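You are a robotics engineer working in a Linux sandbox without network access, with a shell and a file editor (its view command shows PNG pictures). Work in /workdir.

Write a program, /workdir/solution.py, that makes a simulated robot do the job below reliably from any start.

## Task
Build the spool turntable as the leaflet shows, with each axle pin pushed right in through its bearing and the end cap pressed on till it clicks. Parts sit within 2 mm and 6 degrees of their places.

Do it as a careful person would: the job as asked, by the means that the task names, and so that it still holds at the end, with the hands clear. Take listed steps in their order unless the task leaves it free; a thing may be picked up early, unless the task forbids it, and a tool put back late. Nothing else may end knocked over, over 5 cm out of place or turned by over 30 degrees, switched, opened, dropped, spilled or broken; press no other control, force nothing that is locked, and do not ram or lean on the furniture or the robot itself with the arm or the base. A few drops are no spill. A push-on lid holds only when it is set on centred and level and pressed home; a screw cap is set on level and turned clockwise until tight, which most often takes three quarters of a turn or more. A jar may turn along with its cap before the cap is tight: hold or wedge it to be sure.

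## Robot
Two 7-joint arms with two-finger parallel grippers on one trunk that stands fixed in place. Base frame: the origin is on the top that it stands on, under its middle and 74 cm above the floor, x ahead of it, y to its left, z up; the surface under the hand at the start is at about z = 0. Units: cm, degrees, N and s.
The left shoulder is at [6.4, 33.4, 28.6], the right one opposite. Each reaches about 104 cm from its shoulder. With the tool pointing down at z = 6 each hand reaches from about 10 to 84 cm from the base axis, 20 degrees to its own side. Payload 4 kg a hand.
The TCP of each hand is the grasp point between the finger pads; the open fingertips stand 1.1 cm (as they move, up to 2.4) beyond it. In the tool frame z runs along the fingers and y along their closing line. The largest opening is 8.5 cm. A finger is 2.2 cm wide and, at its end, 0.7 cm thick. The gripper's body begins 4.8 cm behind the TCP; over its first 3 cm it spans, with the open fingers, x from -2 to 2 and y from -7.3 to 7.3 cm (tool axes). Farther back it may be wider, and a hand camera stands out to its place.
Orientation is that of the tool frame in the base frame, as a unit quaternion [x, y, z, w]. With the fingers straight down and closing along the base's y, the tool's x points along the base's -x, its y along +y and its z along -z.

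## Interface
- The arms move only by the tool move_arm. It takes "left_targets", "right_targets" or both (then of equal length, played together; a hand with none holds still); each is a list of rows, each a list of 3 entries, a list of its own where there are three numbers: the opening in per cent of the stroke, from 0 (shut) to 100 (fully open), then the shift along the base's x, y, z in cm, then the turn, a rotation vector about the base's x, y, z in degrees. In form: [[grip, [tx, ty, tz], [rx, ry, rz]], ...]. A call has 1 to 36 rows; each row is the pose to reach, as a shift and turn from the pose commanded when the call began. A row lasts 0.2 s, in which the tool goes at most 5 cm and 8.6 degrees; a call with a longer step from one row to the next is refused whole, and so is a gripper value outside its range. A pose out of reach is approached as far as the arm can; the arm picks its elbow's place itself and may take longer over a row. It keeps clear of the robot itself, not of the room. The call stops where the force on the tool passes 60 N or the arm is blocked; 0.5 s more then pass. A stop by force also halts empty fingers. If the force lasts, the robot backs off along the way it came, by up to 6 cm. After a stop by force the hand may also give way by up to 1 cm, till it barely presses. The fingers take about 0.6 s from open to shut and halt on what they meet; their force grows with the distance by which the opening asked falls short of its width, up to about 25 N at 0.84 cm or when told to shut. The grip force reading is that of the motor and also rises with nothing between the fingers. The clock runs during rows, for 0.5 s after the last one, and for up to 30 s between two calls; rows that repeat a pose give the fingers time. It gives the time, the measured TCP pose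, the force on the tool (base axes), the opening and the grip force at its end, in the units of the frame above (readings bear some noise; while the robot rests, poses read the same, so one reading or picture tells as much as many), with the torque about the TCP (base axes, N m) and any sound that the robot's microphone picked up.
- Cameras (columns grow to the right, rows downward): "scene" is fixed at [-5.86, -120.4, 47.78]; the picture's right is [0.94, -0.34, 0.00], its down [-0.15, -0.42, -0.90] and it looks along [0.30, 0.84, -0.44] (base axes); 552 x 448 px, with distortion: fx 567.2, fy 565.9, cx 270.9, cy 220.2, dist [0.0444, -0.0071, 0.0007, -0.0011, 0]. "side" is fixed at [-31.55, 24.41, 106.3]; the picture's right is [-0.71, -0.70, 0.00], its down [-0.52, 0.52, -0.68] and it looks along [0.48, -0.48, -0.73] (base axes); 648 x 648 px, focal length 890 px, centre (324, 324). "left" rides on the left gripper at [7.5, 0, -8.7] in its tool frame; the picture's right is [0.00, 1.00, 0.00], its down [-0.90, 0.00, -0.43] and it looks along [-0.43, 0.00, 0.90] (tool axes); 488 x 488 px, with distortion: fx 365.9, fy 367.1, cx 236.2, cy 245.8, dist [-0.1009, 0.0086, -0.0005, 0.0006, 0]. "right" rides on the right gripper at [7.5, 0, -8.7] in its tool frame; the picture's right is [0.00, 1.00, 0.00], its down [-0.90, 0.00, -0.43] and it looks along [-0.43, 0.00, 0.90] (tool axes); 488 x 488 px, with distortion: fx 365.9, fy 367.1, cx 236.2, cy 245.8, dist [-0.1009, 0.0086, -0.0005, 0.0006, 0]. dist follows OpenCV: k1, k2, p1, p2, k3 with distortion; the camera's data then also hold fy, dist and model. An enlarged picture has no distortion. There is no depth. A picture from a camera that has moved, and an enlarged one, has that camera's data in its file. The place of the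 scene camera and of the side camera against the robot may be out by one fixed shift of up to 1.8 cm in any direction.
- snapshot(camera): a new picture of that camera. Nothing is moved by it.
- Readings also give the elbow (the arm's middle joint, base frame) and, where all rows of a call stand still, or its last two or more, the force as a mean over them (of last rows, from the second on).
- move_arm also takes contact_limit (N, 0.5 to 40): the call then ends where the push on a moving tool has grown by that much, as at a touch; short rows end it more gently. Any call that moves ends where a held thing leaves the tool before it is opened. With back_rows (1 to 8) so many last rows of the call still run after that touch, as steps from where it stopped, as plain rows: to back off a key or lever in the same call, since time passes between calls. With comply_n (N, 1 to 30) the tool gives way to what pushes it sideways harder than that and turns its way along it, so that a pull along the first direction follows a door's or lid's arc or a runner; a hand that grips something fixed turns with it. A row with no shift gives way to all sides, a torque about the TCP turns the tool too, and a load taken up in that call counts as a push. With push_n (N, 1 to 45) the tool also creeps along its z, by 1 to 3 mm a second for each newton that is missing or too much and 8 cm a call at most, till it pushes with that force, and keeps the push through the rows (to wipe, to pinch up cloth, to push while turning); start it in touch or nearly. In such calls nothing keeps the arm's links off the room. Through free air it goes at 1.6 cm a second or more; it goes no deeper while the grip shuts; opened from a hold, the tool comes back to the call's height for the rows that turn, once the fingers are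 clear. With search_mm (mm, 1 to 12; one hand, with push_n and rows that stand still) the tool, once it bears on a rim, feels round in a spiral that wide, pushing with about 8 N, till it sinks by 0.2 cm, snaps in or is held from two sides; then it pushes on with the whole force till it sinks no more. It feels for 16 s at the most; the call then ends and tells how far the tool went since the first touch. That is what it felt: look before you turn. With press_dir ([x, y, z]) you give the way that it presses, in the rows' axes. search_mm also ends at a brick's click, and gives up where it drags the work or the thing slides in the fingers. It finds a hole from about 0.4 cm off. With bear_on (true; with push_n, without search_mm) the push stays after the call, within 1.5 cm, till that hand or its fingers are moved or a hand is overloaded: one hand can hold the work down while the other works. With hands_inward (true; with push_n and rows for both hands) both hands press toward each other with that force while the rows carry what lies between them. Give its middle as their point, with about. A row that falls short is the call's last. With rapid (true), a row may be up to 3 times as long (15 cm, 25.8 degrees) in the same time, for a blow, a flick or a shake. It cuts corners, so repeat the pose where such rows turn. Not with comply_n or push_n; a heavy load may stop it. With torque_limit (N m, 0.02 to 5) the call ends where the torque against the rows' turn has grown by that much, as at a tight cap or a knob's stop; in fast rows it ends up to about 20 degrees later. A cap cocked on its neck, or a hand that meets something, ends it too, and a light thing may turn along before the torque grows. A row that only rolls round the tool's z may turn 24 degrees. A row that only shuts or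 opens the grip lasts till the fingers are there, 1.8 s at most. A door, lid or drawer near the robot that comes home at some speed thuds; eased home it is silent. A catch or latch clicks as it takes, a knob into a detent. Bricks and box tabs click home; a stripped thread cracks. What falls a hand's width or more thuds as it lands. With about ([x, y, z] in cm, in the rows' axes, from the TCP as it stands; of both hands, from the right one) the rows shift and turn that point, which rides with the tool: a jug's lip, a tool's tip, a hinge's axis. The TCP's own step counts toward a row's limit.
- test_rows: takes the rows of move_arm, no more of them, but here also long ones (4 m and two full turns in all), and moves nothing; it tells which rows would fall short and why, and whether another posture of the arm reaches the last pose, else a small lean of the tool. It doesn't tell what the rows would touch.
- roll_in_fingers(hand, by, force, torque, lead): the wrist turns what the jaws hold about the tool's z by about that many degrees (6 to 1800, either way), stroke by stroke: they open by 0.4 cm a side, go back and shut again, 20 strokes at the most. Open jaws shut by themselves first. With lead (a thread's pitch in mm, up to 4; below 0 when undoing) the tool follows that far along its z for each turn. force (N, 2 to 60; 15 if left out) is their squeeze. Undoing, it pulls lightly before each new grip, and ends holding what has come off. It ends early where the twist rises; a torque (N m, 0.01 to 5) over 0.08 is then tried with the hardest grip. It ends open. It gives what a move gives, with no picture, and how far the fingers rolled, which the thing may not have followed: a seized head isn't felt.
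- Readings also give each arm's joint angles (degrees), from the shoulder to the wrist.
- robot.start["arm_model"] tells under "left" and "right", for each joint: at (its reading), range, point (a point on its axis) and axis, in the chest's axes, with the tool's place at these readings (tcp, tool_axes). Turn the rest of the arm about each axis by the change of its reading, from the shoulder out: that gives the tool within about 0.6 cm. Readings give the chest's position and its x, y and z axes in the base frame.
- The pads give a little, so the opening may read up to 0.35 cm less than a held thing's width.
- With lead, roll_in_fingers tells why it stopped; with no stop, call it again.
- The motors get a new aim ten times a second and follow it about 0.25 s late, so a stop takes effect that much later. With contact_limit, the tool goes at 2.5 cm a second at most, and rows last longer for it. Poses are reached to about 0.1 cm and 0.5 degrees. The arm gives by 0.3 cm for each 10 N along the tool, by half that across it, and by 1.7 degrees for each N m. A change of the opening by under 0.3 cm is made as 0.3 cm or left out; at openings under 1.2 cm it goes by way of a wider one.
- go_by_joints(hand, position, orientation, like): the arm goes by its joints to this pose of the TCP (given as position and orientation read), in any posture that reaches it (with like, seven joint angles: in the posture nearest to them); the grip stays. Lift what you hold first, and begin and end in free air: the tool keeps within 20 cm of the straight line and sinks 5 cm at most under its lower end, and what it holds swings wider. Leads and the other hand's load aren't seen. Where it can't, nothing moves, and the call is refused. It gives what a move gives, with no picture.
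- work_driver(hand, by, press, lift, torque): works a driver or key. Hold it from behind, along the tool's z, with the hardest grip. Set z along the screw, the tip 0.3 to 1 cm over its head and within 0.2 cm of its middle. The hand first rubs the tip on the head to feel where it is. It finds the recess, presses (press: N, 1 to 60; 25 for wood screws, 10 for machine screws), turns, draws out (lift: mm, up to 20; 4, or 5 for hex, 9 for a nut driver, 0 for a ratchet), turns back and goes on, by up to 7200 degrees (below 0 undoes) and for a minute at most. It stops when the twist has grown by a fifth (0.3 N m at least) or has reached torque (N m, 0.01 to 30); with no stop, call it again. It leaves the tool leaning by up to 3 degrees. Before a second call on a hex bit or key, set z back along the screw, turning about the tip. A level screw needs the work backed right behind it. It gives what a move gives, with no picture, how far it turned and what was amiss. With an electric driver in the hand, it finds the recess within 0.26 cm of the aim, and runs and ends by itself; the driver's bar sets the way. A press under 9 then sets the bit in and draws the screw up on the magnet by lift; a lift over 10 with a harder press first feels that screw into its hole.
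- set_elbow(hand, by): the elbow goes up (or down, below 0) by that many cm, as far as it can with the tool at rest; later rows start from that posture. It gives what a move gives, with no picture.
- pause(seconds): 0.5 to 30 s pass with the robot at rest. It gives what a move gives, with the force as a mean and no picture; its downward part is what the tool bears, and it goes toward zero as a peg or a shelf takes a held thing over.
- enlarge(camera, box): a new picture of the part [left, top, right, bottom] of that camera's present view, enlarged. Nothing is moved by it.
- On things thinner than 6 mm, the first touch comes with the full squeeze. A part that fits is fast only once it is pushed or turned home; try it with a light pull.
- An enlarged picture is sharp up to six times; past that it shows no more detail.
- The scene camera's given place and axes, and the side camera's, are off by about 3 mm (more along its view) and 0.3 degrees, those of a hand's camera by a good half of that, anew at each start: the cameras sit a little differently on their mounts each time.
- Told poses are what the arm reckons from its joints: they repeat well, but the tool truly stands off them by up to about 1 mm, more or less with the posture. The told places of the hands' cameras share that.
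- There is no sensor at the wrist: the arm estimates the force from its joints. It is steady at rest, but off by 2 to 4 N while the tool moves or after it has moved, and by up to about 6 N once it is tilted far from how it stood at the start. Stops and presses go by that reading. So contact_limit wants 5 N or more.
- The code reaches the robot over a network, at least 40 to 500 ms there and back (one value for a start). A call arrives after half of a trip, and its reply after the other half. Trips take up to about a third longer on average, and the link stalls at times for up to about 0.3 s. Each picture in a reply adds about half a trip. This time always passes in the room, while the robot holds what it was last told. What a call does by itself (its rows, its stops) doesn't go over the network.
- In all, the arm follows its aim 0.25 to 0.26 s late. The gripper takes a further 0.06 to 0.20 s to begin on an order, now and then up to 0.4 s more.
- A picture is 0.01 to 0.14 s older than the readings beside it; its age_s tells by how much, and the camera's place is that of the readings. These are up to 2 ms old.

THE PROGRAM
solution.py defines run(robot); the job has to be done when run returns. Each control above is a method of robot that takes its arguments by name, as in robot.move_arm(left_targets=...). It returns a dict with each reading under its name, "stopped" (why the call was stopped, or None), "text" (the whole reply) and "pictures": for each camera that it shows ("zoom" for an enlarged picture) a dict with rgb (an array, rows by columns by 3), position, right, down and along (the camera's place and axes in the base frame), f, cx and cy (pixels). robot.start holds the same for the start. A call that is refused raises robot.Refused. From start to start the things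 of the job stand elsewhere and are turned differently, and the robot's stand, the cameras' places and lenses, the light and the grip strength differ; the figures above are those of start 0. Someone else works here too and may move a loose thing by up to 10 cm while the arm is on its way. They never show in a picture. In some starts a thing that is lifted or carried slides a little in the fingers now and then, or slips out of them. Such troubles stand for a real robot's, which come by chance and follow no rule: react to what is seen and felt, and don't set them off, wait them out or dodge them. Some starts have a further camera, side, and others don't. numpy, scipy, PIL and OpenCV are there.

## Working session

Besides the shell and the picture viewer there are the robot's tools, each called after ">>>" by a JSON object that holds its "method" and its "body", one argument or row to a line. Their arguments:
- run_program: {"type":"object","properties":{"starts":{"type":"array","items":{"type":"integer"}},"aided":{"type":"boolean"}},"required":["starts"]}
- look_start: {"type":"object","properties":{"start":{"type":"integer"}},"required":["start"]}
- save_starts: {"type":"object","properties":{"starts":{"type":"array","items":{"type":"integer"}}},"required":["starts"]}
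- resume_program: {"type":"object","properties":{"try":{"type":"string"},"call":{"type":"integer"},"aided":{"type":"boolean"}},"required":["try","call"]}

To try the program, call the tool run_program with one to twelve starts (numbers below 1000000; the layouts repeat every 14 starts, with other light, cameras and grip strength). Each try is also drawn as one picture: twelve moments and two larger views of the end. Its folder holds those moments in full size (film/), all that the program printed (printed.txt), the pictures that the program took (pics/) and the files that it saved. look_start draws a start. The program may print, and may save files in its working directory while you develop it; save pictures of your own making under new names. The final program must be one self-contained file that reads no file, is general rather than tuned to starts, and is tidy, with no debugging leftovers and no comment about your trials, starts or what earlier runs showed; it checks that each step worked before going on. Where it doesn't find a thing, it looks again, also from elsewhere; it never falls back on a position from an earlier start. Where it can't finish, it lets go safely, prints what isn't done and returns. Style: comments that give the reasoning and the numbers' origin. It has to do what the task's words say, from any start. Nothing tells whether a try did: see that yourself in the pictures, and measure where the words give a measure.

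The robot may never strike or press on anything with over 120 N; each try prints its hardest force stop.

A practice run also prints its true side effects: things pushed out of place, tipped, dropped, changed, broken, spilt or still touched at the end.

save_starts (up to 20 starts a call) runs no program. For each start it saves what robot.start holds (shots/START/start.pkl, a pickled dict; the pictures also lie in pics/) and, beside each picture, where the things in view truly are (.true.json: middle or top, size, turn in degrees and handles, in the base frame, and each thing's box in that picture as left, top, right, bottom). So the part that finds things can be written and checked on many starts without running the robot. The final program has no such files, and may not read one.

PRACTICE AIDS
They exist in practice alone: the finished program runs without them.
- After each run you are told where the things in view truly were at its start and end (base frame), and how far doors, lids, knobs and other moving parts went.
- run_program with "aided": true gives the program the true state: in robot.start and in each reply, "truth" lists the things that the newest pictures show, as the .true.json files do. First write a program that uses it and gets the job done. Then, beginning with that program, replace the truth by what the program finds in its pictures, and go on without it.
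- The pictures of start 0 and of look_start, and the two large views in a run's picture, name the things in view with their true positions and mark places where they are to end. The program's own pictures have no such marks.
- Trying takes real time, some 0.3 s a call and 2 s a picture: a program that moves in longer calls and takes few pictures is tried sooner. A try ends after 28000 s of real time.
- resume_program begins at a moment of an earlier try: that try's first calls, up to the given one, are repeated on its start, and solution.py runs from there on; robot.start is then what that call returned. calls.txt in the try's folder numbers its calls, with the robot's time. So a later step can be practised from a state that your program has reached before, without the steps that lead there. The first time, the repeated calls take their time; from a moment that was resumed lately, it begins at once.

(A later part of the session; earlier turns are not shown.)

```bash
cd /workdir && sed -n 1331,1745p solution.py
```

```text
            if arm.would_reach(path, then):
                arm.follow(path)
                return True
        arm.shunned.append([goal, *then][-1])
        return False

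    @staticmethod
    def survey_pose(arm, bearing, spin):
        return arm.tool_at([PARK_DISTANCE, bearing, PARK_HEIGHT, 0, 0, spin])

    def park(self, arm):
        if not self.route(arm, self.survey_pose(arm, *SURVEY[arm.name][0])):
            raise Setback(f'the {arm.name} hand cannot get out of the way')

    def travel(self, arm, goal, *then):
        """Like route, after the other hand has made room."""
        for other in self.arms:
            if other is not arm:
                self.park(other)
        return self.route(arm, goal, *then)

    def untwist(self):
        """A change of posture may swing a hand out by 20 cm and down by 5, so it is made high up in front of
        the trunk. The hand leans outward, since the wrist has to pass through straight to turn over."""
        for arm in self.arms:
            bearing, spin = -60 * np.sign(arm.shoulder[1]), 100 * np.sign(arm.coordinates(arm.tool)[5])
            for lean in (30, 40, 50):
                if arm.is_contorted():
                    goal = arm.tool_at([PARK_DISTANCE - 3, bearing, PARK_HEIGHT + 5, 0, -lean, spin])
                    self.route(arm, goal)
                    arm.change_posture(goal)
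            self.park(arm)

    def visits(self, target, distance, count, arms=None, sights=()):
        """Bring a hand to one viewpoint after another. A platter in the fingers blocks the view."""
        arms = [arm for arm in arms or self.arms if arm.load is not self.platter]
        ways = islice(viewpoints(self.room, arms, target, distance, sights), count + 3)
        return islice((arm for arm, tool in ways if self.travel(arm, tool)), count)

    # ---- Parts whose places are about known

    def sight(self, arm, part, guesses, spread, reach, axes=np.eye(3)):
        """Take a picture of a part and fit its shape, starting from each guess."""
        shape = SHAPES[part.kind]
        corners = np.vstack([apply(guess, solid.corners) for guess in guesses for solid in shape])
        picture = arm.look(corners, reach + 0.3)
        others = self.room.robot + self.room.bodies(without=[part])
        return max((fit(picture, shape, guess, spread, reach, others, axes) for guess in guesses),
                   key=lambda found: found.score)

    @staticmethod
    def starts(kind, frame, distance):
        """A bearing's rings lie close together and can catch an outline that starts off, so start from all sides."""
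        return [frame] + [shifted(frame, distance * heading(angle)) for angle in range(0, 360, 90) if kind == 'bearing']

    def locate(self, arm, part, reach):
        """Measure a part that rests within `reach` of where it was. Its height is known from what it
        rests on, to within the 1 mm by which the hand's pose may be off. Returns False if the hand
        hides too much of it to tell."""
        covered = part is self.base and self.platter.seat          # the platter then tells where the base is
        seen = self.platter if covered else part
        lean = 3.0 if part.kind == 'bearing' else 0.3              # a bearing has play in its slot
        found = self.sight(arm, seen, self.starts(seen.kind, seen.pose, reach / 2),
                           [reach, reach, 0.06, lean, lean, 8 * reach], reach)
        if part is self.base and found.length < 20:                # of about 70 cm in all
            return False
        if found.support < SUPPORT[seen.kind]:
            part.found = False
            raise Setback(f'the {part.kind} is not where it was')
        part.pose = shifted(part.pose, level_shift(seen.pose, found.pose)) if covered else found.pose
        return True

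    def locate_base(self, arm):
        """Measure the base with this hand, so that the errors of the arm cancel. Returns False if
        the hand had to leave its place for that."""
        if self.locate(arm, self.base, 0.8):
            return True
        if any(self.locate(arm, self.base, 0.8) for _ in self.visits(place_of(self.base.pose), 24, 2, [arm])):
            return False
        raise Setback('the base is hidden')

    def base_gave_way(self, arm, shift):
        """Whether the base has gone along with most of that shift."""
        before = self.base.pose
        found = self.sight(arm, self.base, [before, shifted(before, shift)], [0.3, 0.3, 0.02, 0.2, 0.2, 2], 0.3)
        if found.support >= SUPPORT['base']:
            self.base.pose = found.pose
        return (place_of(self.base.pose) - place_of(before)) @ shift > 0.5 * shift @ shift

    def measure_load(self, arm):
        """Measure the part in the fingers. The pads centre it and keep its axis parallel to them, but it
        may slide or swivel between them."""
        part = arm.load
        if part.kind != 'pin' and is_lengthwise(arm.grasp):
            return          # the pads hide it, and held like that it only goes to another place on the table
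        guesses, axes, roll = [part.pose], arm.tool[:3, :3], 0.5
        if part.kind == 'pin' and not is_lengthwise(arm.grasp):
            # A pin lies on a flat, so it is taken across its corners (1.61 cm). In the fingers it may roll
            # onto its flats (1.40 cm) and sink by 2.5 mm. The opening tells how far it has rolled.
            for _ in range(5):
                if 1.44 < arm.width < 1.57:          # it is rolling just now, and can't be measured
                    arm.wait(1.0)
            was = (azimuth(arm.grasp[1]) + 30) % 60 - 30
            now = 30.0 if arm.width < 1.5 else 0.0
            rolled = part.pose @ pose(rotation=turn(Z, was - now))
            guesses = [rolled, shifted(rolled, 0.25 * arm.tool[:3, 2])] if abs(abs(was) - now) > 15 else [rolled]
            axes, roll = np.array([rolled[:3, 2], axes[:, 1], np.cross(rolled[:3, 2], axes[:, 1])]).T, 4.0
        # First look where it should be, then further afield.
        for reach, swivel in ((0.3, 8), (0.9, 30)):
            starts = [pose(place_of(guess), turn(axes[:, 1], angle) @ guess[:3, :3])
                      for guess in guesses for angle in (0, -swivel, swivel)]
            found = self.sight(arm, part, starts, [reach / 2, 0.03, reach / 2, roll, 20 * reach, 0.5], reach, axes)
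            if found.support >= SUPPORT[part.kind]:
                part.pose, arm.grasp = found.pose, inverse(arm.tool) @ found.pose
                return
        raise Setback(f'the {part.kind} in the fingers is unclear')

    def inspect(self, part):
        """Look at a part in its seat, which leaves it little freedom except along its way out."""
        seat = part.seat
        place, way = place_of(seat.pose), seat.way_out
        at_hand = [arm for arm in self.arms if level_distance(place_of(arm.tool), place) < 4 and arm.tool[2, 3] < 15]
        for arm in chain(at_hand, self.visits(place, 17, 3)):
            if self.locate(arm, self.base, 0.8):
                guesses = [pose(place_of(seat.pose) + out * unit(way), part.pose[:3, :3]) for out in (0, 0.5, 1)]
                found = self.sight(arm, part, guesses, [0.4, 0.06, 0.06, 3, 3, 3], 0.4, axes_along(way))
                if found.support >= max(SUPPORT[part.kind], 0.5):
                    part.pose = found.pose
                    part.checked = is_in(part, seat)
                    if part.checked:
                        return
        part.set_seat(None)
        part.found = False
        raise Setback(f'the {part.kind} is not in its place')

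    def doubt_all(self):
        """After the base has been moved or struck, each part on it has to be seen in its seat again."""
        for part in self.room.parts:
            part.checked = False

    # ---- The first look round

    def sweep(self, offset):
        """Bring the hands to views from all over the table, with their bearings changed by `offset`."""
        for arm in self.arms:
            for bearing, spin in SURVEY[arm.name][::-1 if arm.name == 'left' else 1]:
                if not arm.load and self.travel(arm, self.survey_pose(arm, bearing + offset, spin)):
                    yield arm

    def calibrate(self, arm, pictures):
        """The camera's place on the hand, and the colour of the table in its pictures."""
        arm.mounts += [mount for mount in map(measure_mount, pictures) if mount is not None]
        blueness = []
        for picture in pictures:
            picture.eye = apply(picture.tool, arm.mount)
            rows, columns = picture.rgb.shape[:2]
            ground = picture.on_level(np.stack(np.meshgrid(np.arange(columns), np.arange(rows)), -1), 0)
            # The robot stands on the table, and most of what lies just in front of it is bare.
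            bare = (abs(ground[..., 0] - 17) < 13) & (abs(ground[..., 1]) < 45)
            blueness.append(picture.blueness()[bare & ~picture.covered_by(picture.hand + self.room.robot)])
        arm.table_blueness = np.median(np.concatenate(blueness))

    def candidates(self, view, kind):
        """Places in a top view where a part of that kind may lie."""
        ground = grown(footprints(self.room.bodies()), 0.5)
        if kind in ('base', 'platter'):
            centre = view.disc('orange' if kind == 'base' else 'grey', RADII[kind], ground)
            return [] if centre is None else [centre]
        # Seen from above a pin covers 4 cm2, the cap 3 to 7, and a bearing 1.5 to 4, not all of it bright.
        colour, *areas = {'pin': ('green', 1.2, 8), 'cap': ('red', 2, 10), 'bearing': ('steel', 0.4, 7)}[kind]
        return [points.mean(0) for points in view.blobs(view.share(colour), *areas, ground)]

    def identify(self, part, place):
        """Look closely, and if need be again from elsewhere, at whether and how the part lies on the table there."""
        for arm in self.visits(np.array([*place, 0.5]), 30, 2):
            found = self.sight(arm, part, resting_poses(part.kind, place), [0.7, 0.7, 0.1, 1, 1, 15], 0.8)
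            if found.support >= SUPPORT[part.kind]:
                if part is self.base and part.pose is not None:
                    # The three forks look alike; take it that the base has turned as little as may be.
                    found.pose = max(found.pose @ SPINS[::16], key=lambda frame: frame[:3, 0] @ part.pose[:3, 0])
                part.pose, part.found = found.pose, True
                return True
        return False

    def set_rack(self, rack):
        self.room.rack = [(solid, rack) for solid in RACK]
        for bearing, frame in zip(self.bearings, RACK_BEARINGS):
            bearing.pose, bearing.found = rack @ frame, True

    def measure_rack(self, rack):
        """The top view gives the rack to about a cm. A close look at the flat bearing does better."""
        flat = self.bearings[-1]
        guesses = [flat.pose @ pose(shift * X) for shift in (-0.8, 0, 0.8)]
        for arm in self.visits(place_of(flat.pose), 25, 2):
            found = self.sight(arm, flat, guesses, [0.5, 0.5, 0.05, 1, 1, 1], 0.6)
            if self.may_be(flat, found, 0.75):          # lying flat, it shows its whole seal
                self.set_rack(shifted(rack, level_shift(flat.pose, found.pose)))
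                return

    def chart(self, bodies):
        """Whatever the survey showed on the table, other than these bodies, becomes an obstacle."""
        self.explained += bodies
        # Slanted views smear a thing by up to 2 cm beyond its foot.
        self.room.table, heights = self.overview.obstacles(grown(footprints(self.explained), 2.0))
        # The map is good to 3 mm. The hands keep a cm further off, unless a part lies too near for that.
        self.room.heights = heights if self.cramped else cv2.dilate(heights + (heights > 0), ring_kernel(0, 0.75))

    def survey(self):
        """Map the table and find the parts. A second round, from other places, adds what the first missed."""
        for arm in self.arms:
            # Nothing is known yet, so only go up, and in from the wall.
            arm.go(shifted(arm.tool, max(PARK_HEIGHT - arm.tool[2, 3], 0) * Z), 3.0)
            arm.go(self.survey_pose(arm, *arm.coordinates(arm.tool)[[1, 5]]), 3.0)
        if any(arm.is_contorted() for arm in self.arms):
            self.untwist()
        pictures = []
        for offset in (0, 15):
            pictures += [(arm, arm.look()) for arm in self.sweep(offset)]
            for arm in self.arms:
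                self.calibrate(arm, [picture for taker, picture in pictures if taker is arm])
            view = TopView()
            for arm, picture in pictures:
                view.add(picture, arm.table_blueness, self.room.robot)
            places = {kind: self.candidates(view, kind) for kind in ('base', 'pin', 'platter', 'cap')}
            discs = [(Solid(rings((RADII[kind], 0))), pose([*place, 0]))
                     for kind in places for place in places[kind][:3 if kind == 'pin' else 1]]
            rack = view.rack(grown(footprints(discs), 0.25))
            if rack is not None and len(places['pin']) >= 3 and all(places.values()):
                break
        self.overview = view
        if rack is not None:
            self.set_rack(rack)
        self.chart(self.room.robot + self.room.rack + discs)
        if rack is not None:
            self.measure_rack(rack)
        for kind in places:
            for place in places[kind]:
                missing = [part for part in self.room.parts if part.kind == kind and not part.found]
                if missing:
                    self.identify(missing[0], place)
        self.chart(self.room.bodies())

    # ---- Parts that someone has moved, or that have fallen

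    def outlooks(self, part):
        """(arm, places where the part may be) for view after view: first round its last place, then everywhere."""
        last, rounds = np.zeros(2), [self.sweep(0), self.sweep(15)]
        if part.pose is not None:
            last = part.pose[:2, 3]
            rounds[:0] = [self.visits(np.array([*last, 0]), distance, 3) for distance in (30, 45)]
        for arm in chain(*rounds):
            if not arm.load and arm.grip < 100:
                arm.open_to(OPEN)
            view = TopView()
            view.add(arm.look(), arm.table_blueness, self.room.robot + self.lookalikes(part))
            places = [place for place in self.candidates(view, part.kind) if self.room.table[cell_of(place)]]
            yield arm, sorted(places, key=lambda place: norm(place - last))[:3]

    def lookalikes(self, part):
        """Known bodies that could be taken for a lost part. The rack and the post glint like a bearing."""
        if part in (self.base, self.platter):
            return []
        bodies = [body for other in (*self.bearings, *self.pins, self.cap) for body in other.bodies()]
        if part.kind == 'bearing':
            bodies += self.room.rack + ([(POST[1], self.base.pose)] if self.base.found else [])
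        return bodies

    def landings(self, kind, eye, place):
        """Poses in which a part that is seen toward that place may lie, on the table or on what stands there."""
        ray = np.linspace(eye, [*place, 0.5], 150)
        landed = ray[:, 2] < 0.501
        for solid, frame in self.room.bodies():
            if solid.radius > HUB_RADIUS and kind != 'platter':
                landed |= solid.distance(apply(inverse(frame), ray)) < 0.5
        floor, frames = ray[landed.argmax(), 2] - 0.5, []
        for resting in resting_poses(kind, np.zeros(2)):
            middle = ray[np.argmax(ray[:, 2] < floor + max(resting[2, 3], 0.501))]
            frames += self.starts(kind, shifted(resting, [*middle[:2], floor]), 0.7)
        if kind == 'platter':           # it may lean on the base
            middle = ray[np.argmax(ray[:, 2] < 3)]
            frames += [pose(middle, turn(heading(angle), lean)) for angle in range(0, 360, 45) for lean in (12, 30)]
        return frames

    def may_be(self, part, found, support):
        """Whether a fit shows this part and not another of its kind. Under 4 cm of outline fits anywhere."""
        twins = [other for other in self.room.parts if other.found and other is not part and other.kind == part.kind]
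        return (found.support > support and found.length > 4
                and all(norm(place_of(twin.pose) - place_of(found.pose)) > 1 for twin in twins))

    def triangulate(self, part, seats):
        """The pose of a part that may lie anywhere and anyhow. One view gives the line on which it
        lies, and a second, from another side, how far along that line."""
        reach = 1.2 if part is self.platter else 0.7
        for count, (arm, places) in enumerate(self.outlooks(part)):
            eye = arm.eye
            choices = [self.landings(part.kind, eye, place) for place in places]
            if count < 3 and part.pose is not None:
                # It may also be where it was, or have fallen straight down from there.
                last = place_of(part.pose)
                choices += [[part.pose], self.landings(part.kind, eye, last[:2])]
                choices += [[seat.pose] for seat in seats if level_distance(place_of(seat.pose), last) < 3]
            leads = [self.sight(arm, part, guesses, [1.5, 0.6, 0.6, 12, 12, 12], reach,
                                axes_along(place_of(guesses[0]) - eye)) for guesses in choices]
            leads = [lead for lead in leads if self.may_be(part, lead, SUPPORT[part.kind])]
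            for lead in sorted(leads, key=lambda lead: -lead.score)[:2]:
                sight = place_of(lead.pose) - eye
                # The cap is nearly alike at both ends.
                guesses = [lead.pose, lead.pose @ FLIP] if part is self.cap else [lead.pose]
                for other in self.visits(place_of(lead.pose), 22, 2, sights=[sight]):
                    found = self.sight(other, part, guesses, [1.0, 0.1, 0.1, 8, 8, 8], 0.7, axes_along(sight))
                    if self.may_be(part, found, max(SUPPORT[part.kind], 0.6)):
                        return at_rest(part.kind, found.pose, BASE_TOP if self.is_over_base(found.pose) else 0)
        raise Failure(f'the {part.kind} cannot be found')

    def is_over_base(self, frame, radius=0.0):
        return self.base.found and level_distance(place_of(frame), place_of(self.base.pose)) < BASE_RADIUS + radius

    def search(self, part, seats):
        """Find a lost part, which may also have fallen into one of these seats."""
        unseen = part.pose is None
        if part is not self.base:
            part.pose, part.found = self.triangulate(part, seats), True
            part.set_seat(next((seat for seat in seats if is_in(part, seat)), None))
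        elif self.platter.seat:
            # The platter hides the base. If it is level and at its height, the base is under it.
            frame, part.found = self.triangulate(self.platter, []), True
            if abs(frame[2, 3] - self.platter.pose[2, 3]) < 0.4 and angle_between(frame[:3, 2], Z) < 4:
                part.pose = shifted(part.pose, level_shift(self.platter.pose, frame))
            else:
                self.platter.set_seat(None)
                self.platter.pose = frame
        elif any(self.identify(part, place) for _, places in self.outlooks(part) for place in places):
            self.doubt_all()
        else:
            raise Failure('the base cannot be found')
        if unseen:
            self.chart(part.bodies())


# ----------------------------------------------------------------------------------------------
# The job.
# ----------------------------------------------------------------------------------------------

# Costs are in the units of awkwardness: a hand that leans 30 degrees costs 1.
EASY = 2.0           # a transfer that costs more is worth an extra step that makes it easier
EXTRA_STEP = 1.0


class Job(Scene):
    """The steps of the job, and the choice of the next one."""

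    def __init__(self, robot):
        super().__init__(robot)
        self.steps = leaflet_steps(self.base)

    def empty(self, seats):
        return [seat for seat in seats if all(part.seat is not seat for part in self.room.parts)]

    def next_seats(self):
        return next(filter(None, map(self.empty, self.steps)), [])

    # ---- Picking up

    def pick(self, plan):
        """Take a part. It is measured from above, and again just before the fingers close, in case it was moved."""
        arm, part = plan.arm, plan.part
        width = held_width(part.kind, plan.grasp)

        def grasp():
            return part.pose @ inverse(plan.grasp)

        def measure(reach):
            # A hand that takes a bearing by its faces sees it edge on, and goes by the last look at it.
            if not (part.kind == 'bearing' and is_lengthwise(plan.grasp)):
                self.locate(arm, part, reach)

        arm.grip = 100 * (width + SPARE) / OPEN
        if not self.travel(arm, backed_off(grasp()), grasp()):
            raise Setback(f'the {arm.name} hand has no way to the {part.kind}')
        try:
            measure(0.8)
            arm.go(backed_off(grasp(), 3.0))
            if arm.feel(grasp(), 0.5):
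                raise Setback(f'the fingers met something on their way to the {part.kind}')
            measure(0.3)
            if norm(place_of(grasp()) - place_of(arm.tool)) > 0.1:
                arm.go(grasp())
            arm.open_to(0)
            if abs(arm.width - width) > 0.3:          # the pads give about that much
                part.found = False
                raise Setback(f'the fingers closed to {arm.width} cm on the {part.kind}')
        except Setback:
            arm.shunned.append(grasp())
            raise
        arm.load, arm.grasp = part, inverse(arm.tool) @ part.pose
        arm.taken_from, arm.mishaps = part.pose, 0
        if part is not self.base:
            arm.go(shifted(arm.tool, 2.0 * Z), 0.7)
            self.measure_load(arm)

    # ---- Putting in place

    def hover(self, arm, part, seat, grasp):
        """Bring the hand over a seat. Returns the way the part is to lie there, in the seat's frame."""
        for _, frame in islice(clear_placings(self.room, arm, part, seat, grasp), 5):
            tool = frame @ inverse(grasp)
            entry = shifted(tool, seat.way_out)
            if self.travel(arm, shifted(entry, max(travel_height(arm) - entry[2, 3], 1.2) * Z), entry, tool):
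                return inverse(seat.pose) @ frame
        return None

    def place(self, arm, seat):
        """Put the load in a seat. Returns False if, as it is held, it cannot be brought there."""
        part = arm.load
        # The platter hides the base, which is therefore measured before the platter is taken.
```

```bash
cd /workdir && sed -n 1746,2162p solution.py
```

```text
        on_sight = seat.holder and part is not self.platter
        spin = self.hover(arm, part, seat, arm.grasp)
        if spin is not None and on_sight and not self.locate_base(arm):
            spin = self.hover(arm, part, seat, arm.grasp)
        if spin is None:
            return False
        held, planned = arm.grasp, seat.pose @ spin @ inverse(arm.grasp)

        def tool(out):
            """The hand's pose with the part that share of its way out from the seat."""
            # A part that has rolled in the fingers is not rolled back.
            across = 0 if is_lengthwise(held) else 1
            rolled = azimuth(held[across]) - azimuth(arm.grasp[across])
            result = seat.pose @ spin @ pose(rotation=turn(Z, rolled)) @ inverse(arm.grasp)
            # Past about 12 degrees from the pose that was planned, the hand might touch something.
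            if norm(rotation_vector(result[:3, :3] @ planned[:3, :3].T)) > 12:
                raise Setback(f'the {part.kind} has swivelled in the fingers')
            return shifted(result, out * seat.way_out)

        def line_up(aside):
            """Go to just outside the seat. After a correction of over 3 mm, measure again."""
            for _ in range(3):
                self.measure_load(arm)
                if on_sight:
                    self.locate(arm, self.base, 0.3)
                error = norm(place_of(tool(1)) - place_of(arm.tool))
                arm.settle(shifted(tool(1), aside))
                if error < 0.3:
                    return

        self.measure_load(arm)
        arm.go(shifted(tool(1), min(3.0, arm.tool[2, 3] - tool(1)[2, 3]) * Z))
        if arm.feel(tool(1), 0.5):
            raise Setback(f'the {part.kind} met something above its place')
        # The post and the slots leave under a mm of play, which is about the error of hand and camera.
        # So a part that comes down on an edge is tried again a mm to each side.
        asides = [0 * Z] + [0.1 * heading(angle) for angle in (0, 180, 60, 240, 120, 300)
                            if on_sight and part.kind != 'pin']
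        for aside in asides:
            line_up(aside)
            if part.kind == 'pin' and seat.holder:
                # The base gives way to a pin that rubs, so the hand goes 2 mm further. The rest is pushed in later.
                short, allowed = arm.feel(shifted(tool(-0.1), self.find_hole(arm, seat, tool) * Z)), 0.9
            else:
                # A bearing that binds 8 mm or more down the post slides on by itself when it is let go.
                short, allowed = arm.feel(shifted(tool(0), aside)), 2.35 if seat in self.steps[2] else 0.35
            if short <= allowed:
                break
            arm.go(tool(1), 0.5)
        else:
            raise Setback(f'the {part.kind} stuck {short:.1f} cm short of its place')
        if seat.holder:
            part.set_seat(seat)
        else:
            part.pose = seat.pose
        self.let_go(arm)
        return True

    def find_hole(self, arm, seat, tool):
        """A pin that is 1 mm off its hole pushes the light base along, unfelt. So go 5 mm in and look, at
        heights just under 1 mm apart, as the camera is least sure of heights. Returns the one that works."""
        for rise in (-0.03, -0.12, 0.07, -0.21, 0.16):
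            arm.settle(shifted(tool(1), rise * Z))
            if not (arm.feel(shifted(tool(0.6), rise * Z)) or self.base_gave_way(arm, -0.5 * unit(seat.way_out))):
                return rise
        arm.go(tool(1), 0.5)
        raise Setback('the pin missed its hole')

    def put_down(self, arm, neatly=True):
        """Lay the load on the table, in whatever way the hand can. How it lies is seen afresh afterwards."""
        part = arm.load
        places = list(islice(spare_places(self.room, self.arms, part, place_of(arm.tool)), 12))
        for place in places if neatly and arm.mishaps < 4 else []:
            seats = [Seat(part.kind, 'a spare place', frame, Z) for frame in resting_poses(part.kind, place)]
            if self.place(arm, self.handiest(arm, seats)):
                break
        if arm.load:
            # Failing that, lower it as it is till it touches.
            for place in places[:4]:
                if self.travel(arm, pose([*place, travel_height(arm)], arm.tool[:3, :3])):
                    break
            arm.feel(shifted(arm.tool, -arm.tool[2, 3] * Z))
            self.let_go(arm)
        part.found = False

    def handiest(self, arm, seats):
        return min(seats, key=lambda seat: placing_cost(self.room, arm, arm.load, seat, arm.grasp))

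    def move_base(self, plan):
        """Carry the base by its post, slowly enough for the loose bearings and pins to stay in it."""
        arm = plan.arm
        self.pick(plan)
        path = carrying(self.base.pose, plan.seat.pose, 0.8, 5.0) @ inverse(arm.grasp)
        try:
            arm.follow([shifted(arm.tool, BASE_LIFT / 2 * Z), path[0], *path, path[-1]])
        finally:
            # Whatever happened on the way, the base goes down where it is.
            lift = self.base.pose[2, 3]
            arm.command(straight(arm.tool, shifted(arm.tool, -lift * Z), 0.2))
            self.doubt_all()
            self.let_go(arm)
        self.locate(arm, self.base, 0.8)

    def let_go(self, arm):
        """Open a little and back off, slowly till the fingers are past the part."""
        arm.load = None
        arm.open_to(arm.width + LET_GO)
        arm.follow(straight(arm.tool, backed_off(arm.tool, 1.5), 0.5)
                   + straight(backed_off(arm.tool, 1.5), backed_off(arm.tool), 1.5))

    # ---- Pressing

    def push_pin_home(self, pin):
        """Pinch the pin's head and the fork's inner wall together: the base is too light to push against."""
        seat = pin.seat
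        span = PIN_HEAD + PIN_SHANK + misfit(pin, seat)[0]
        middle = apply(seat.pose, (PIN_SHANK - span / 2) * Z)
        # The fingertips reach 5 mm below the pin's axis, and open 4 mm wider on each side.
        tips = pose((0.5 - fingertip(span)) * Z)
        tools = [pose(middle, tool_rotation(azimuth(seat.way_out) + side, pitch)) @ tips
                 for side in (-90, 90) for pitch in range(-30, 31, 10)]
        for arm, tool in islice(easiest(self.room, self.arms, tools, span + 0.8), 5):
            arm.grip = 100 * (span + 0.8) / OPEN
            if not self.travel(arm, backed_off(tool), tool):
                continue
            before = self.base.pose
            self.locate(arm, self.base, 0.8)
            if arm.feel(self.base.pose @ inverse(before) @ tool, 0.5):
                raise Setback('the fingers met something on their way to a pin')
            arm.open_to(PIN_HEAD + PIN_SHANK - 0.5)
            # With the pin home the jaws span its length.
            width, pin.checked = arm.width, False
            pin.pressed = abs(width - PIN_HEAD - PIN_SHANK) < 0.1
            self.let_go(arm)
            if not pin.pressed:
                raise Setback(f'the fingers closed to {width} cm over a pin and its fork')
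            return
        # With no room for the fingers, a pin will do that is seen to be well within the task's 2 mm.
        pin.pressed = misfit(pin, seat)[0] < 0.12
        if not pin.pressed:
            raise Setback('no hand can get at a pin to push it home')

    def press_cap(self):
        """Press with the shut fingers, tilted so that one edge of their tips bears on the cap's middle."""
        def tool(yaw, pitch):
            top = apply(self.cap.pose, CAP_HEIGHT / 2 * Z)
            return pose(top, tool_rotation(yaw, pitch)) @ pose([-np.sign(pitch), 0, -fingertip(0)])

        tools = [shifted(tool(yaw, sign * pitch), 0.6 * Z)
                 for yaw in range(0, 360, 15) for pitch in range(8, 49, 8) for sign in (-1, 1)]
        for arm, above in islice(easiest(self.room, self.arms, tools, 0.0, [self.cap]), 5):
            yaw, pitch, _ = tool_angles(above)
            arm.grip = 40.0          # shut fingers would hide the middle of the platter
            if not self.travel(arm, backed_off(above), above):
                continue
            self.locate(arm, self.base, 0.8)
            arm.open_to(0)
            arm.go(shifted(tool(yaw, pitch), 0.6 * Z))
            arm.settle(shifted(tool(yaw, pitch), 0.6 * Z))
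            arm.wait(0.5)
            free = arm.force[2]
            # The arm gives 0.3 mm for each newton, so a step adds under 7 N. No push fit takes over
            # 45 N: a cap that bears more in silence has already clicked as it was set on.
            for _ in range(16):
                reply = arm.command(straight(arm.tool, shifted(arm.tool, -0.2 * Z), 0.1))
                self.cap.pressed = 'snap' in reply['text'] or 'click' in reply['text'] or arm.force[2] - free > 47
                if self.cap.pressed or reply['stopped'] or arm.tool[2, 3] < tool(yaw, pitch)[2, 3] - 0.6:
                    break
            self.cap.checked = False
            arm.command(straight(arm.tool, shifted(arm.tool, 3 * Z), 0.5))
            arm.grip = 40.0
            arm.go(backed_off(above))
            if not self.cap.pressed:
                raise Setback('the cap did not click')
            return
        raise Setback('no hand can get at the cap to press it')

    def shove(self, part):
        """Push a part out of a cramped spot with the shut fingers. Returns False if there is no way."""
        centre, points = place_of(part.pose), apply(part.pose, PART_POINTS[part.kind])
        # A pin that stands on its head is pushed high up, so that it lies down.
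        height = points[:, 2].min() + (2.4 if part.kind == 'pin' and part.pose[2, 2] > 0.9 else 0.2)
        leans = [(0, 0)] + [sign * np.array(lean) for lean in ((20, 0), (40, 0), (0, 35)) for sign in (-1, 1)]
        hands = [pose(rotation=tool_rotation(yaw, *lean)) @ pose(-fingertip(0) * Z)
                 for yaw in range(0, 360, 30) for lean in leans]
        hands = [shifted(hand, (height - apply(hand, hand_points(0.0))[:, 2].min()) * Z) for hand in hands]
        # 4 cm make room for a finger. Push toward open table, and away from the base.
        clearance = self.room.clearance([part])
        ends = sorted((centre + 4 * heading(angle) for angle in range(0, 360, 20)),
                      key=lambda end: -clearance[cell_of(end)] - level_distance(end, place_of(self.base.pose)) / 2)
        # The fingers start behind the part. They catch it off centre only if they must, as it then veers off.
        for asides, end in product(([0], [-1, 1]), ends):
            push = end - centre
            swept = np.vstack([points + share * push + 0.2 * Z for share in (0.25, 0.5, 0.75, 1)])
            if not self.room.is_free(swept, np.zeros(len(swept)), [part]):
                continue
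            way = unit(push)
            starts = [centre * [1, 1, 0] + (((points - centre) @ way).min() - gap) * way + aside * np.cross(Z, way)
                      for gap in (1.4, 2.4) for aside in asides]
            tools = [shifted(hand, start) for start in starts for hand in hands]
            for arm, tool in islice(easiest(self.room, self.arms, tools, 0.0), 8):
                path = straight(tool, shifted(tool, push + way), 1.0)
                arm.grip = 0.0
                if self.room.is_clear(path, 0.0, 0.05, [part]) and self.travel(arm, backed_off(tool), tool, path[-1]):
                    part.found = False
                    if not arm.feel(tool, 0.5):
                        arm.feel(path[-1], 0.5)
                    arm.go(backed_off(arm.tool))
                    return True
        return False

    # ---- Deciding

    def loose(self, kind):
        return [part for part in self.room.parts if part.kind == kind and not part.seat]

    def direct_plan(self, parts, seats):
        """The easiest transfer in the best matching of these parts and seats. A pair that no hand can
        manage counts as 20, more than any that one can."""
        plans = {(part, seat): plan_transfer(self.room, self.arms, part, seat)
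                 for part in parts for seat in seats}
        matching = min(([plans[pair] for pair in zip(order, seats)] for order in permutations(parts, len(seats))),
                       key=lambda chosen: sum(plan.cost if plan else 20 for plan in chosen))
        return cheapest(matching)

    def base_plan(self, seats):
        """A move of the base after which these seats are easier to get at, or None."""
        start, kind = self.base.pose, seats[0].kind
        model = Part(kind, seats[0].pose)
        holds = [inverse(tool) @ model.pose for _, _, tool in grasps(model) if lean_of(tool) < 1][:2]

        def hardships(frame):
            """For each seat, its cost for a part taken straight from above, with the base at that pose."""
            self.base.pose = frame
            costs = [min([5.0] + [placing_cost(self.room, arm, model, seat, hold)
                                  for arm in self.arms for hold in holds]) for seat in seats]
            self.base.pose = start
            return costs

        now = hardships(start)
        if min(now) < EASY:
            return None
        carried = [self.base] + [part for part in self.room.parts if part.seat]
        vacant = self.room.clearance(carried) > FORK_OUTSIDE + PIN_HEAD
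        shifts = [0 * Z] + [distance * heading(angle) for distance in (4, 8) for angle in range(0, 360, 45)
                            if vacant[cell_of(place_of(start) + distance * heading(angle))]]
        # Small moves come first: a shift of 4 cm, or a turn of 120 degrees, costs 1.
        moves = [(norm(shift) / 4 + abs(angle) / 120, pose(place_of(start) + shift, turn(Z, angle) @ start[:3, :3]))
                 for shift in shifts for angle in (0, 25, -25, 45, -45, 70, -70, 95, -95, 120, -120, 150, -150)]
        best, least = None, sum(now) - EXTRA_STEP
        for effort, frame in sorted(moves, key=lambda move: move[0]):
            cost = effort + sum(hardships(frame)) if effort < least else np.inf
            plan = cost < least and plan_base_move(self.room, self.arms, self.base, frame)
            if plan and cost + plan.cost / 2 < least:
                best, least = plan, cost + plan.cost / 2
        return best

    def stagings(self, part):
        """Transfers to places on the table, in each way that the part can lie there."""
        for place in islice(spare_places(self.room, self.arms, part, place_of(self.base.pose)), 5):
            frames = resting_poses(part.kind, place)
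            for frame in frames[:12:3] if part.kind == 'pin' else frames:
                plan = plan_transfer(self.room, self.arms, part, Seat(part.kind, 'a spare place', frame, Z))
                if plan:
                    yield plan

    def staging_plan(self, parts, seats, least):
        """A transfer to a spare place from which a part goes to a seat for less than that in all, or None."""
        best = None
        for first in chain(*map(self.stagings, parts)):
            if first.cost + EXTRA_STEP < least:
                start, first.part.pose = first.part.pose, first.seat.pose
                second = cheapest(plan_transfer(self.room, self.arms, first.part, seat) for seat in seats)
                first.part.pose = start
                if second and first.cost + EXTRA_STEP + second.cost < least:
                    best, least = first, first.cost + EXTRA_STEP + second.cost
            if least < EXTRA_STEP + EASY:
                break
        return best

    def choose(self, seats):
        """Fit a part straight away if that is easy. Else first turn the base, or lay the part elsewhere."""
        parts = self.loose(seats[0].kind)
        direct = self.direct_plan(parts, seats)
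        if direct and direct.cost < EASY:
            return direct
        post_is_free = self.empty(self.steps[2])
        return ((post_is_free and self.base_plan(seats))
                or self.staging_plan(parts, seats, direct.cost if direct else np.inf) or direct)

    def clearing_plan(self, part, seats):
        """For a part that has fallen onto the base, and would be in the way there."""
        direct = cheapest(plan_transfer(self.room, self.arms, part, seat) for seat in seats
                          if seat.kind == part.kind and part is not self.platter)
        if direct and direct.cost < EXTRA_STEP + EASY:
            return direct
        return cheapest(islice(self.stagings(part), 12)) or direct

    def dislodge(self, part):
        """Lay a part at the handiest spare place. If it is there already or cannot be taken, shove it."""
        part.dislodged += 1
        plan = next(self.stagings(part), None)
        if plan and level_distance(place_of(plan.seat.pose), place_of(part.pose)) > 3:
            self.transfer(plan)
            return True
        return part is not self.platter and self.shove(part)

    def carry_out(self, plan, parts, aim):
        """With no plan, make do with less room; failing that, move one of these parts and plan again."""
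        if not plan and not self.cramped:
            self.cramped = True
            self.chart([])
        elif not plan:
            if not any(part.dislodged < 5 and self.dislodge(part) for part in parts):
                raise Failure(f'no hand can {aim}')
        elif plan.part is self.base:
            self.move_base(plan)
        else:
            self.transfer(plan)

    def transfer(self, plan):
        """Take a part to a seat, or lay it down again if the grasp turns out not to allow that."""
        if plan.part is self.platter and plan.seat.holder:
            # The base is measured from the posture in which the platter will be set on.
            plan.arm.grip = 100.0
            self.hover(plan.arm, plan.part, plan.seat, plan.grasp)
            self.locate_base(plan.arm)
        self.pick(plan)
        if not self.place(plan.arm, plan.seat):
            self.put_down(plan.arm)

    def advance(self):
        """Do the next thing that the leaflet asks. Returns False when nothing is left."""
        if not self.overview:
            self.survey()
        for part in self.room.parts:
            if not part.found:
                self.search(part, [seat for seat in self.next_seats() if seat.kind == part.kind and self.base.found])
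        seats = self.next_seats()
        for arm in self.arms:
            if arm.load:
                # A platter is laid down after any mishap, since the base has to be measured anew.
                wanted = seats and seats[0].kind == arm.load.kind and arm.load is not self.platter
                if not (wanted and arm.mishaps < 3 and self.place(arm, self.handiest(arm, seats))):
                    self.put_down(arm)
                return True
        for part in self.room.parts:
            if not part.seat and part is not self.base and self.is_over_base(part.pose, RADII[part.kind] - 0.3):
                self.carry_out(self.clearing_plan(part, seats), [part], f'take the {part.kind} off the base')
                return True
        for part in self.room.parts:
            if part.seat and not part.checked and not (self.platter.seat and part.kind in ('bearing', 'pin')):
                self.inspect(part)
            if part.seat and part.kind == 'pin' and (not part.pressed or misfit(part, part.seat)[0] > 0.2):
                self.push_pin_home(part)
                return True
        if seats:
            self.carry_out(self.choose(seats), self.loose(seats[0].kind), f'fit {seats[0].name}')
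        elif not self.cap.pressed:
            self.press_cap()
        else:
            return False
        return True

    def recover(self):
        """Get the hands out of whatever they were doing, and note what they have lost."""
        for arm in self.arms:
            arm.wait(0.5)
            arm.mishaps += 1
            if arm.has_dropped():
                part, arm.load = arm.load, None
                part.found = False
                if level_distance(place_of(part.pose), place_of(arm.taken_from)) < 1:
                    part.pose = arm.taken_from
                if part is self.platter:
                    self.doubt_all()
            if arm.tool[2, 3] < travel_height(arm) - 1:
                if not arm.load and arm.grip == 0:
                    arm.open_to(arm.width + SPARE)
                away = shifted(arm.tool, 3 * Z) if arm.load else backed_off(arm.tool, 3)
                arm.command(straight(arm.tool, away, 0.7))

    def work(self):
        """A job without mishaps takes about 20 steps."""
        for _ in range(70):
            try:
                if not self.advance():
                    return
            except Setback as setback:
                print(f'Trying again: {setback}.')
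                self.recover()
        raise Failure('too much went wrong')

    def stand_down(self):
        """Lay down whatever is still held, and take the hands away."""
        for arm, neatly in product(self.arms, (True, False)):
            with suppress(Setback):
                if arm.load:
                    self.put_down(arm, neatly)
        for arm in self.arms:
            with suppress(Setback):
                self.park(arm)

    def undone(self):
        empty = [seat for seats in self.steps for seat in self.empty(seats)]
        proud = [part.seat for part in (*self.pins, self.cap) if part.seat and not part.pressed]
        return [f'fit {seat.name}' for seat in empty] + [f'push home {seat.name}' for seat in proud]


def run(robot):
    job = Job(robot)
    try:
        job.work()
        print('The turntable is built.')
    except (Failure, Setback) as reason:
        print(f'Giving up, as {reason}. Still to do: {", ".join(job.undone())}.')
    job.stand_down()
```

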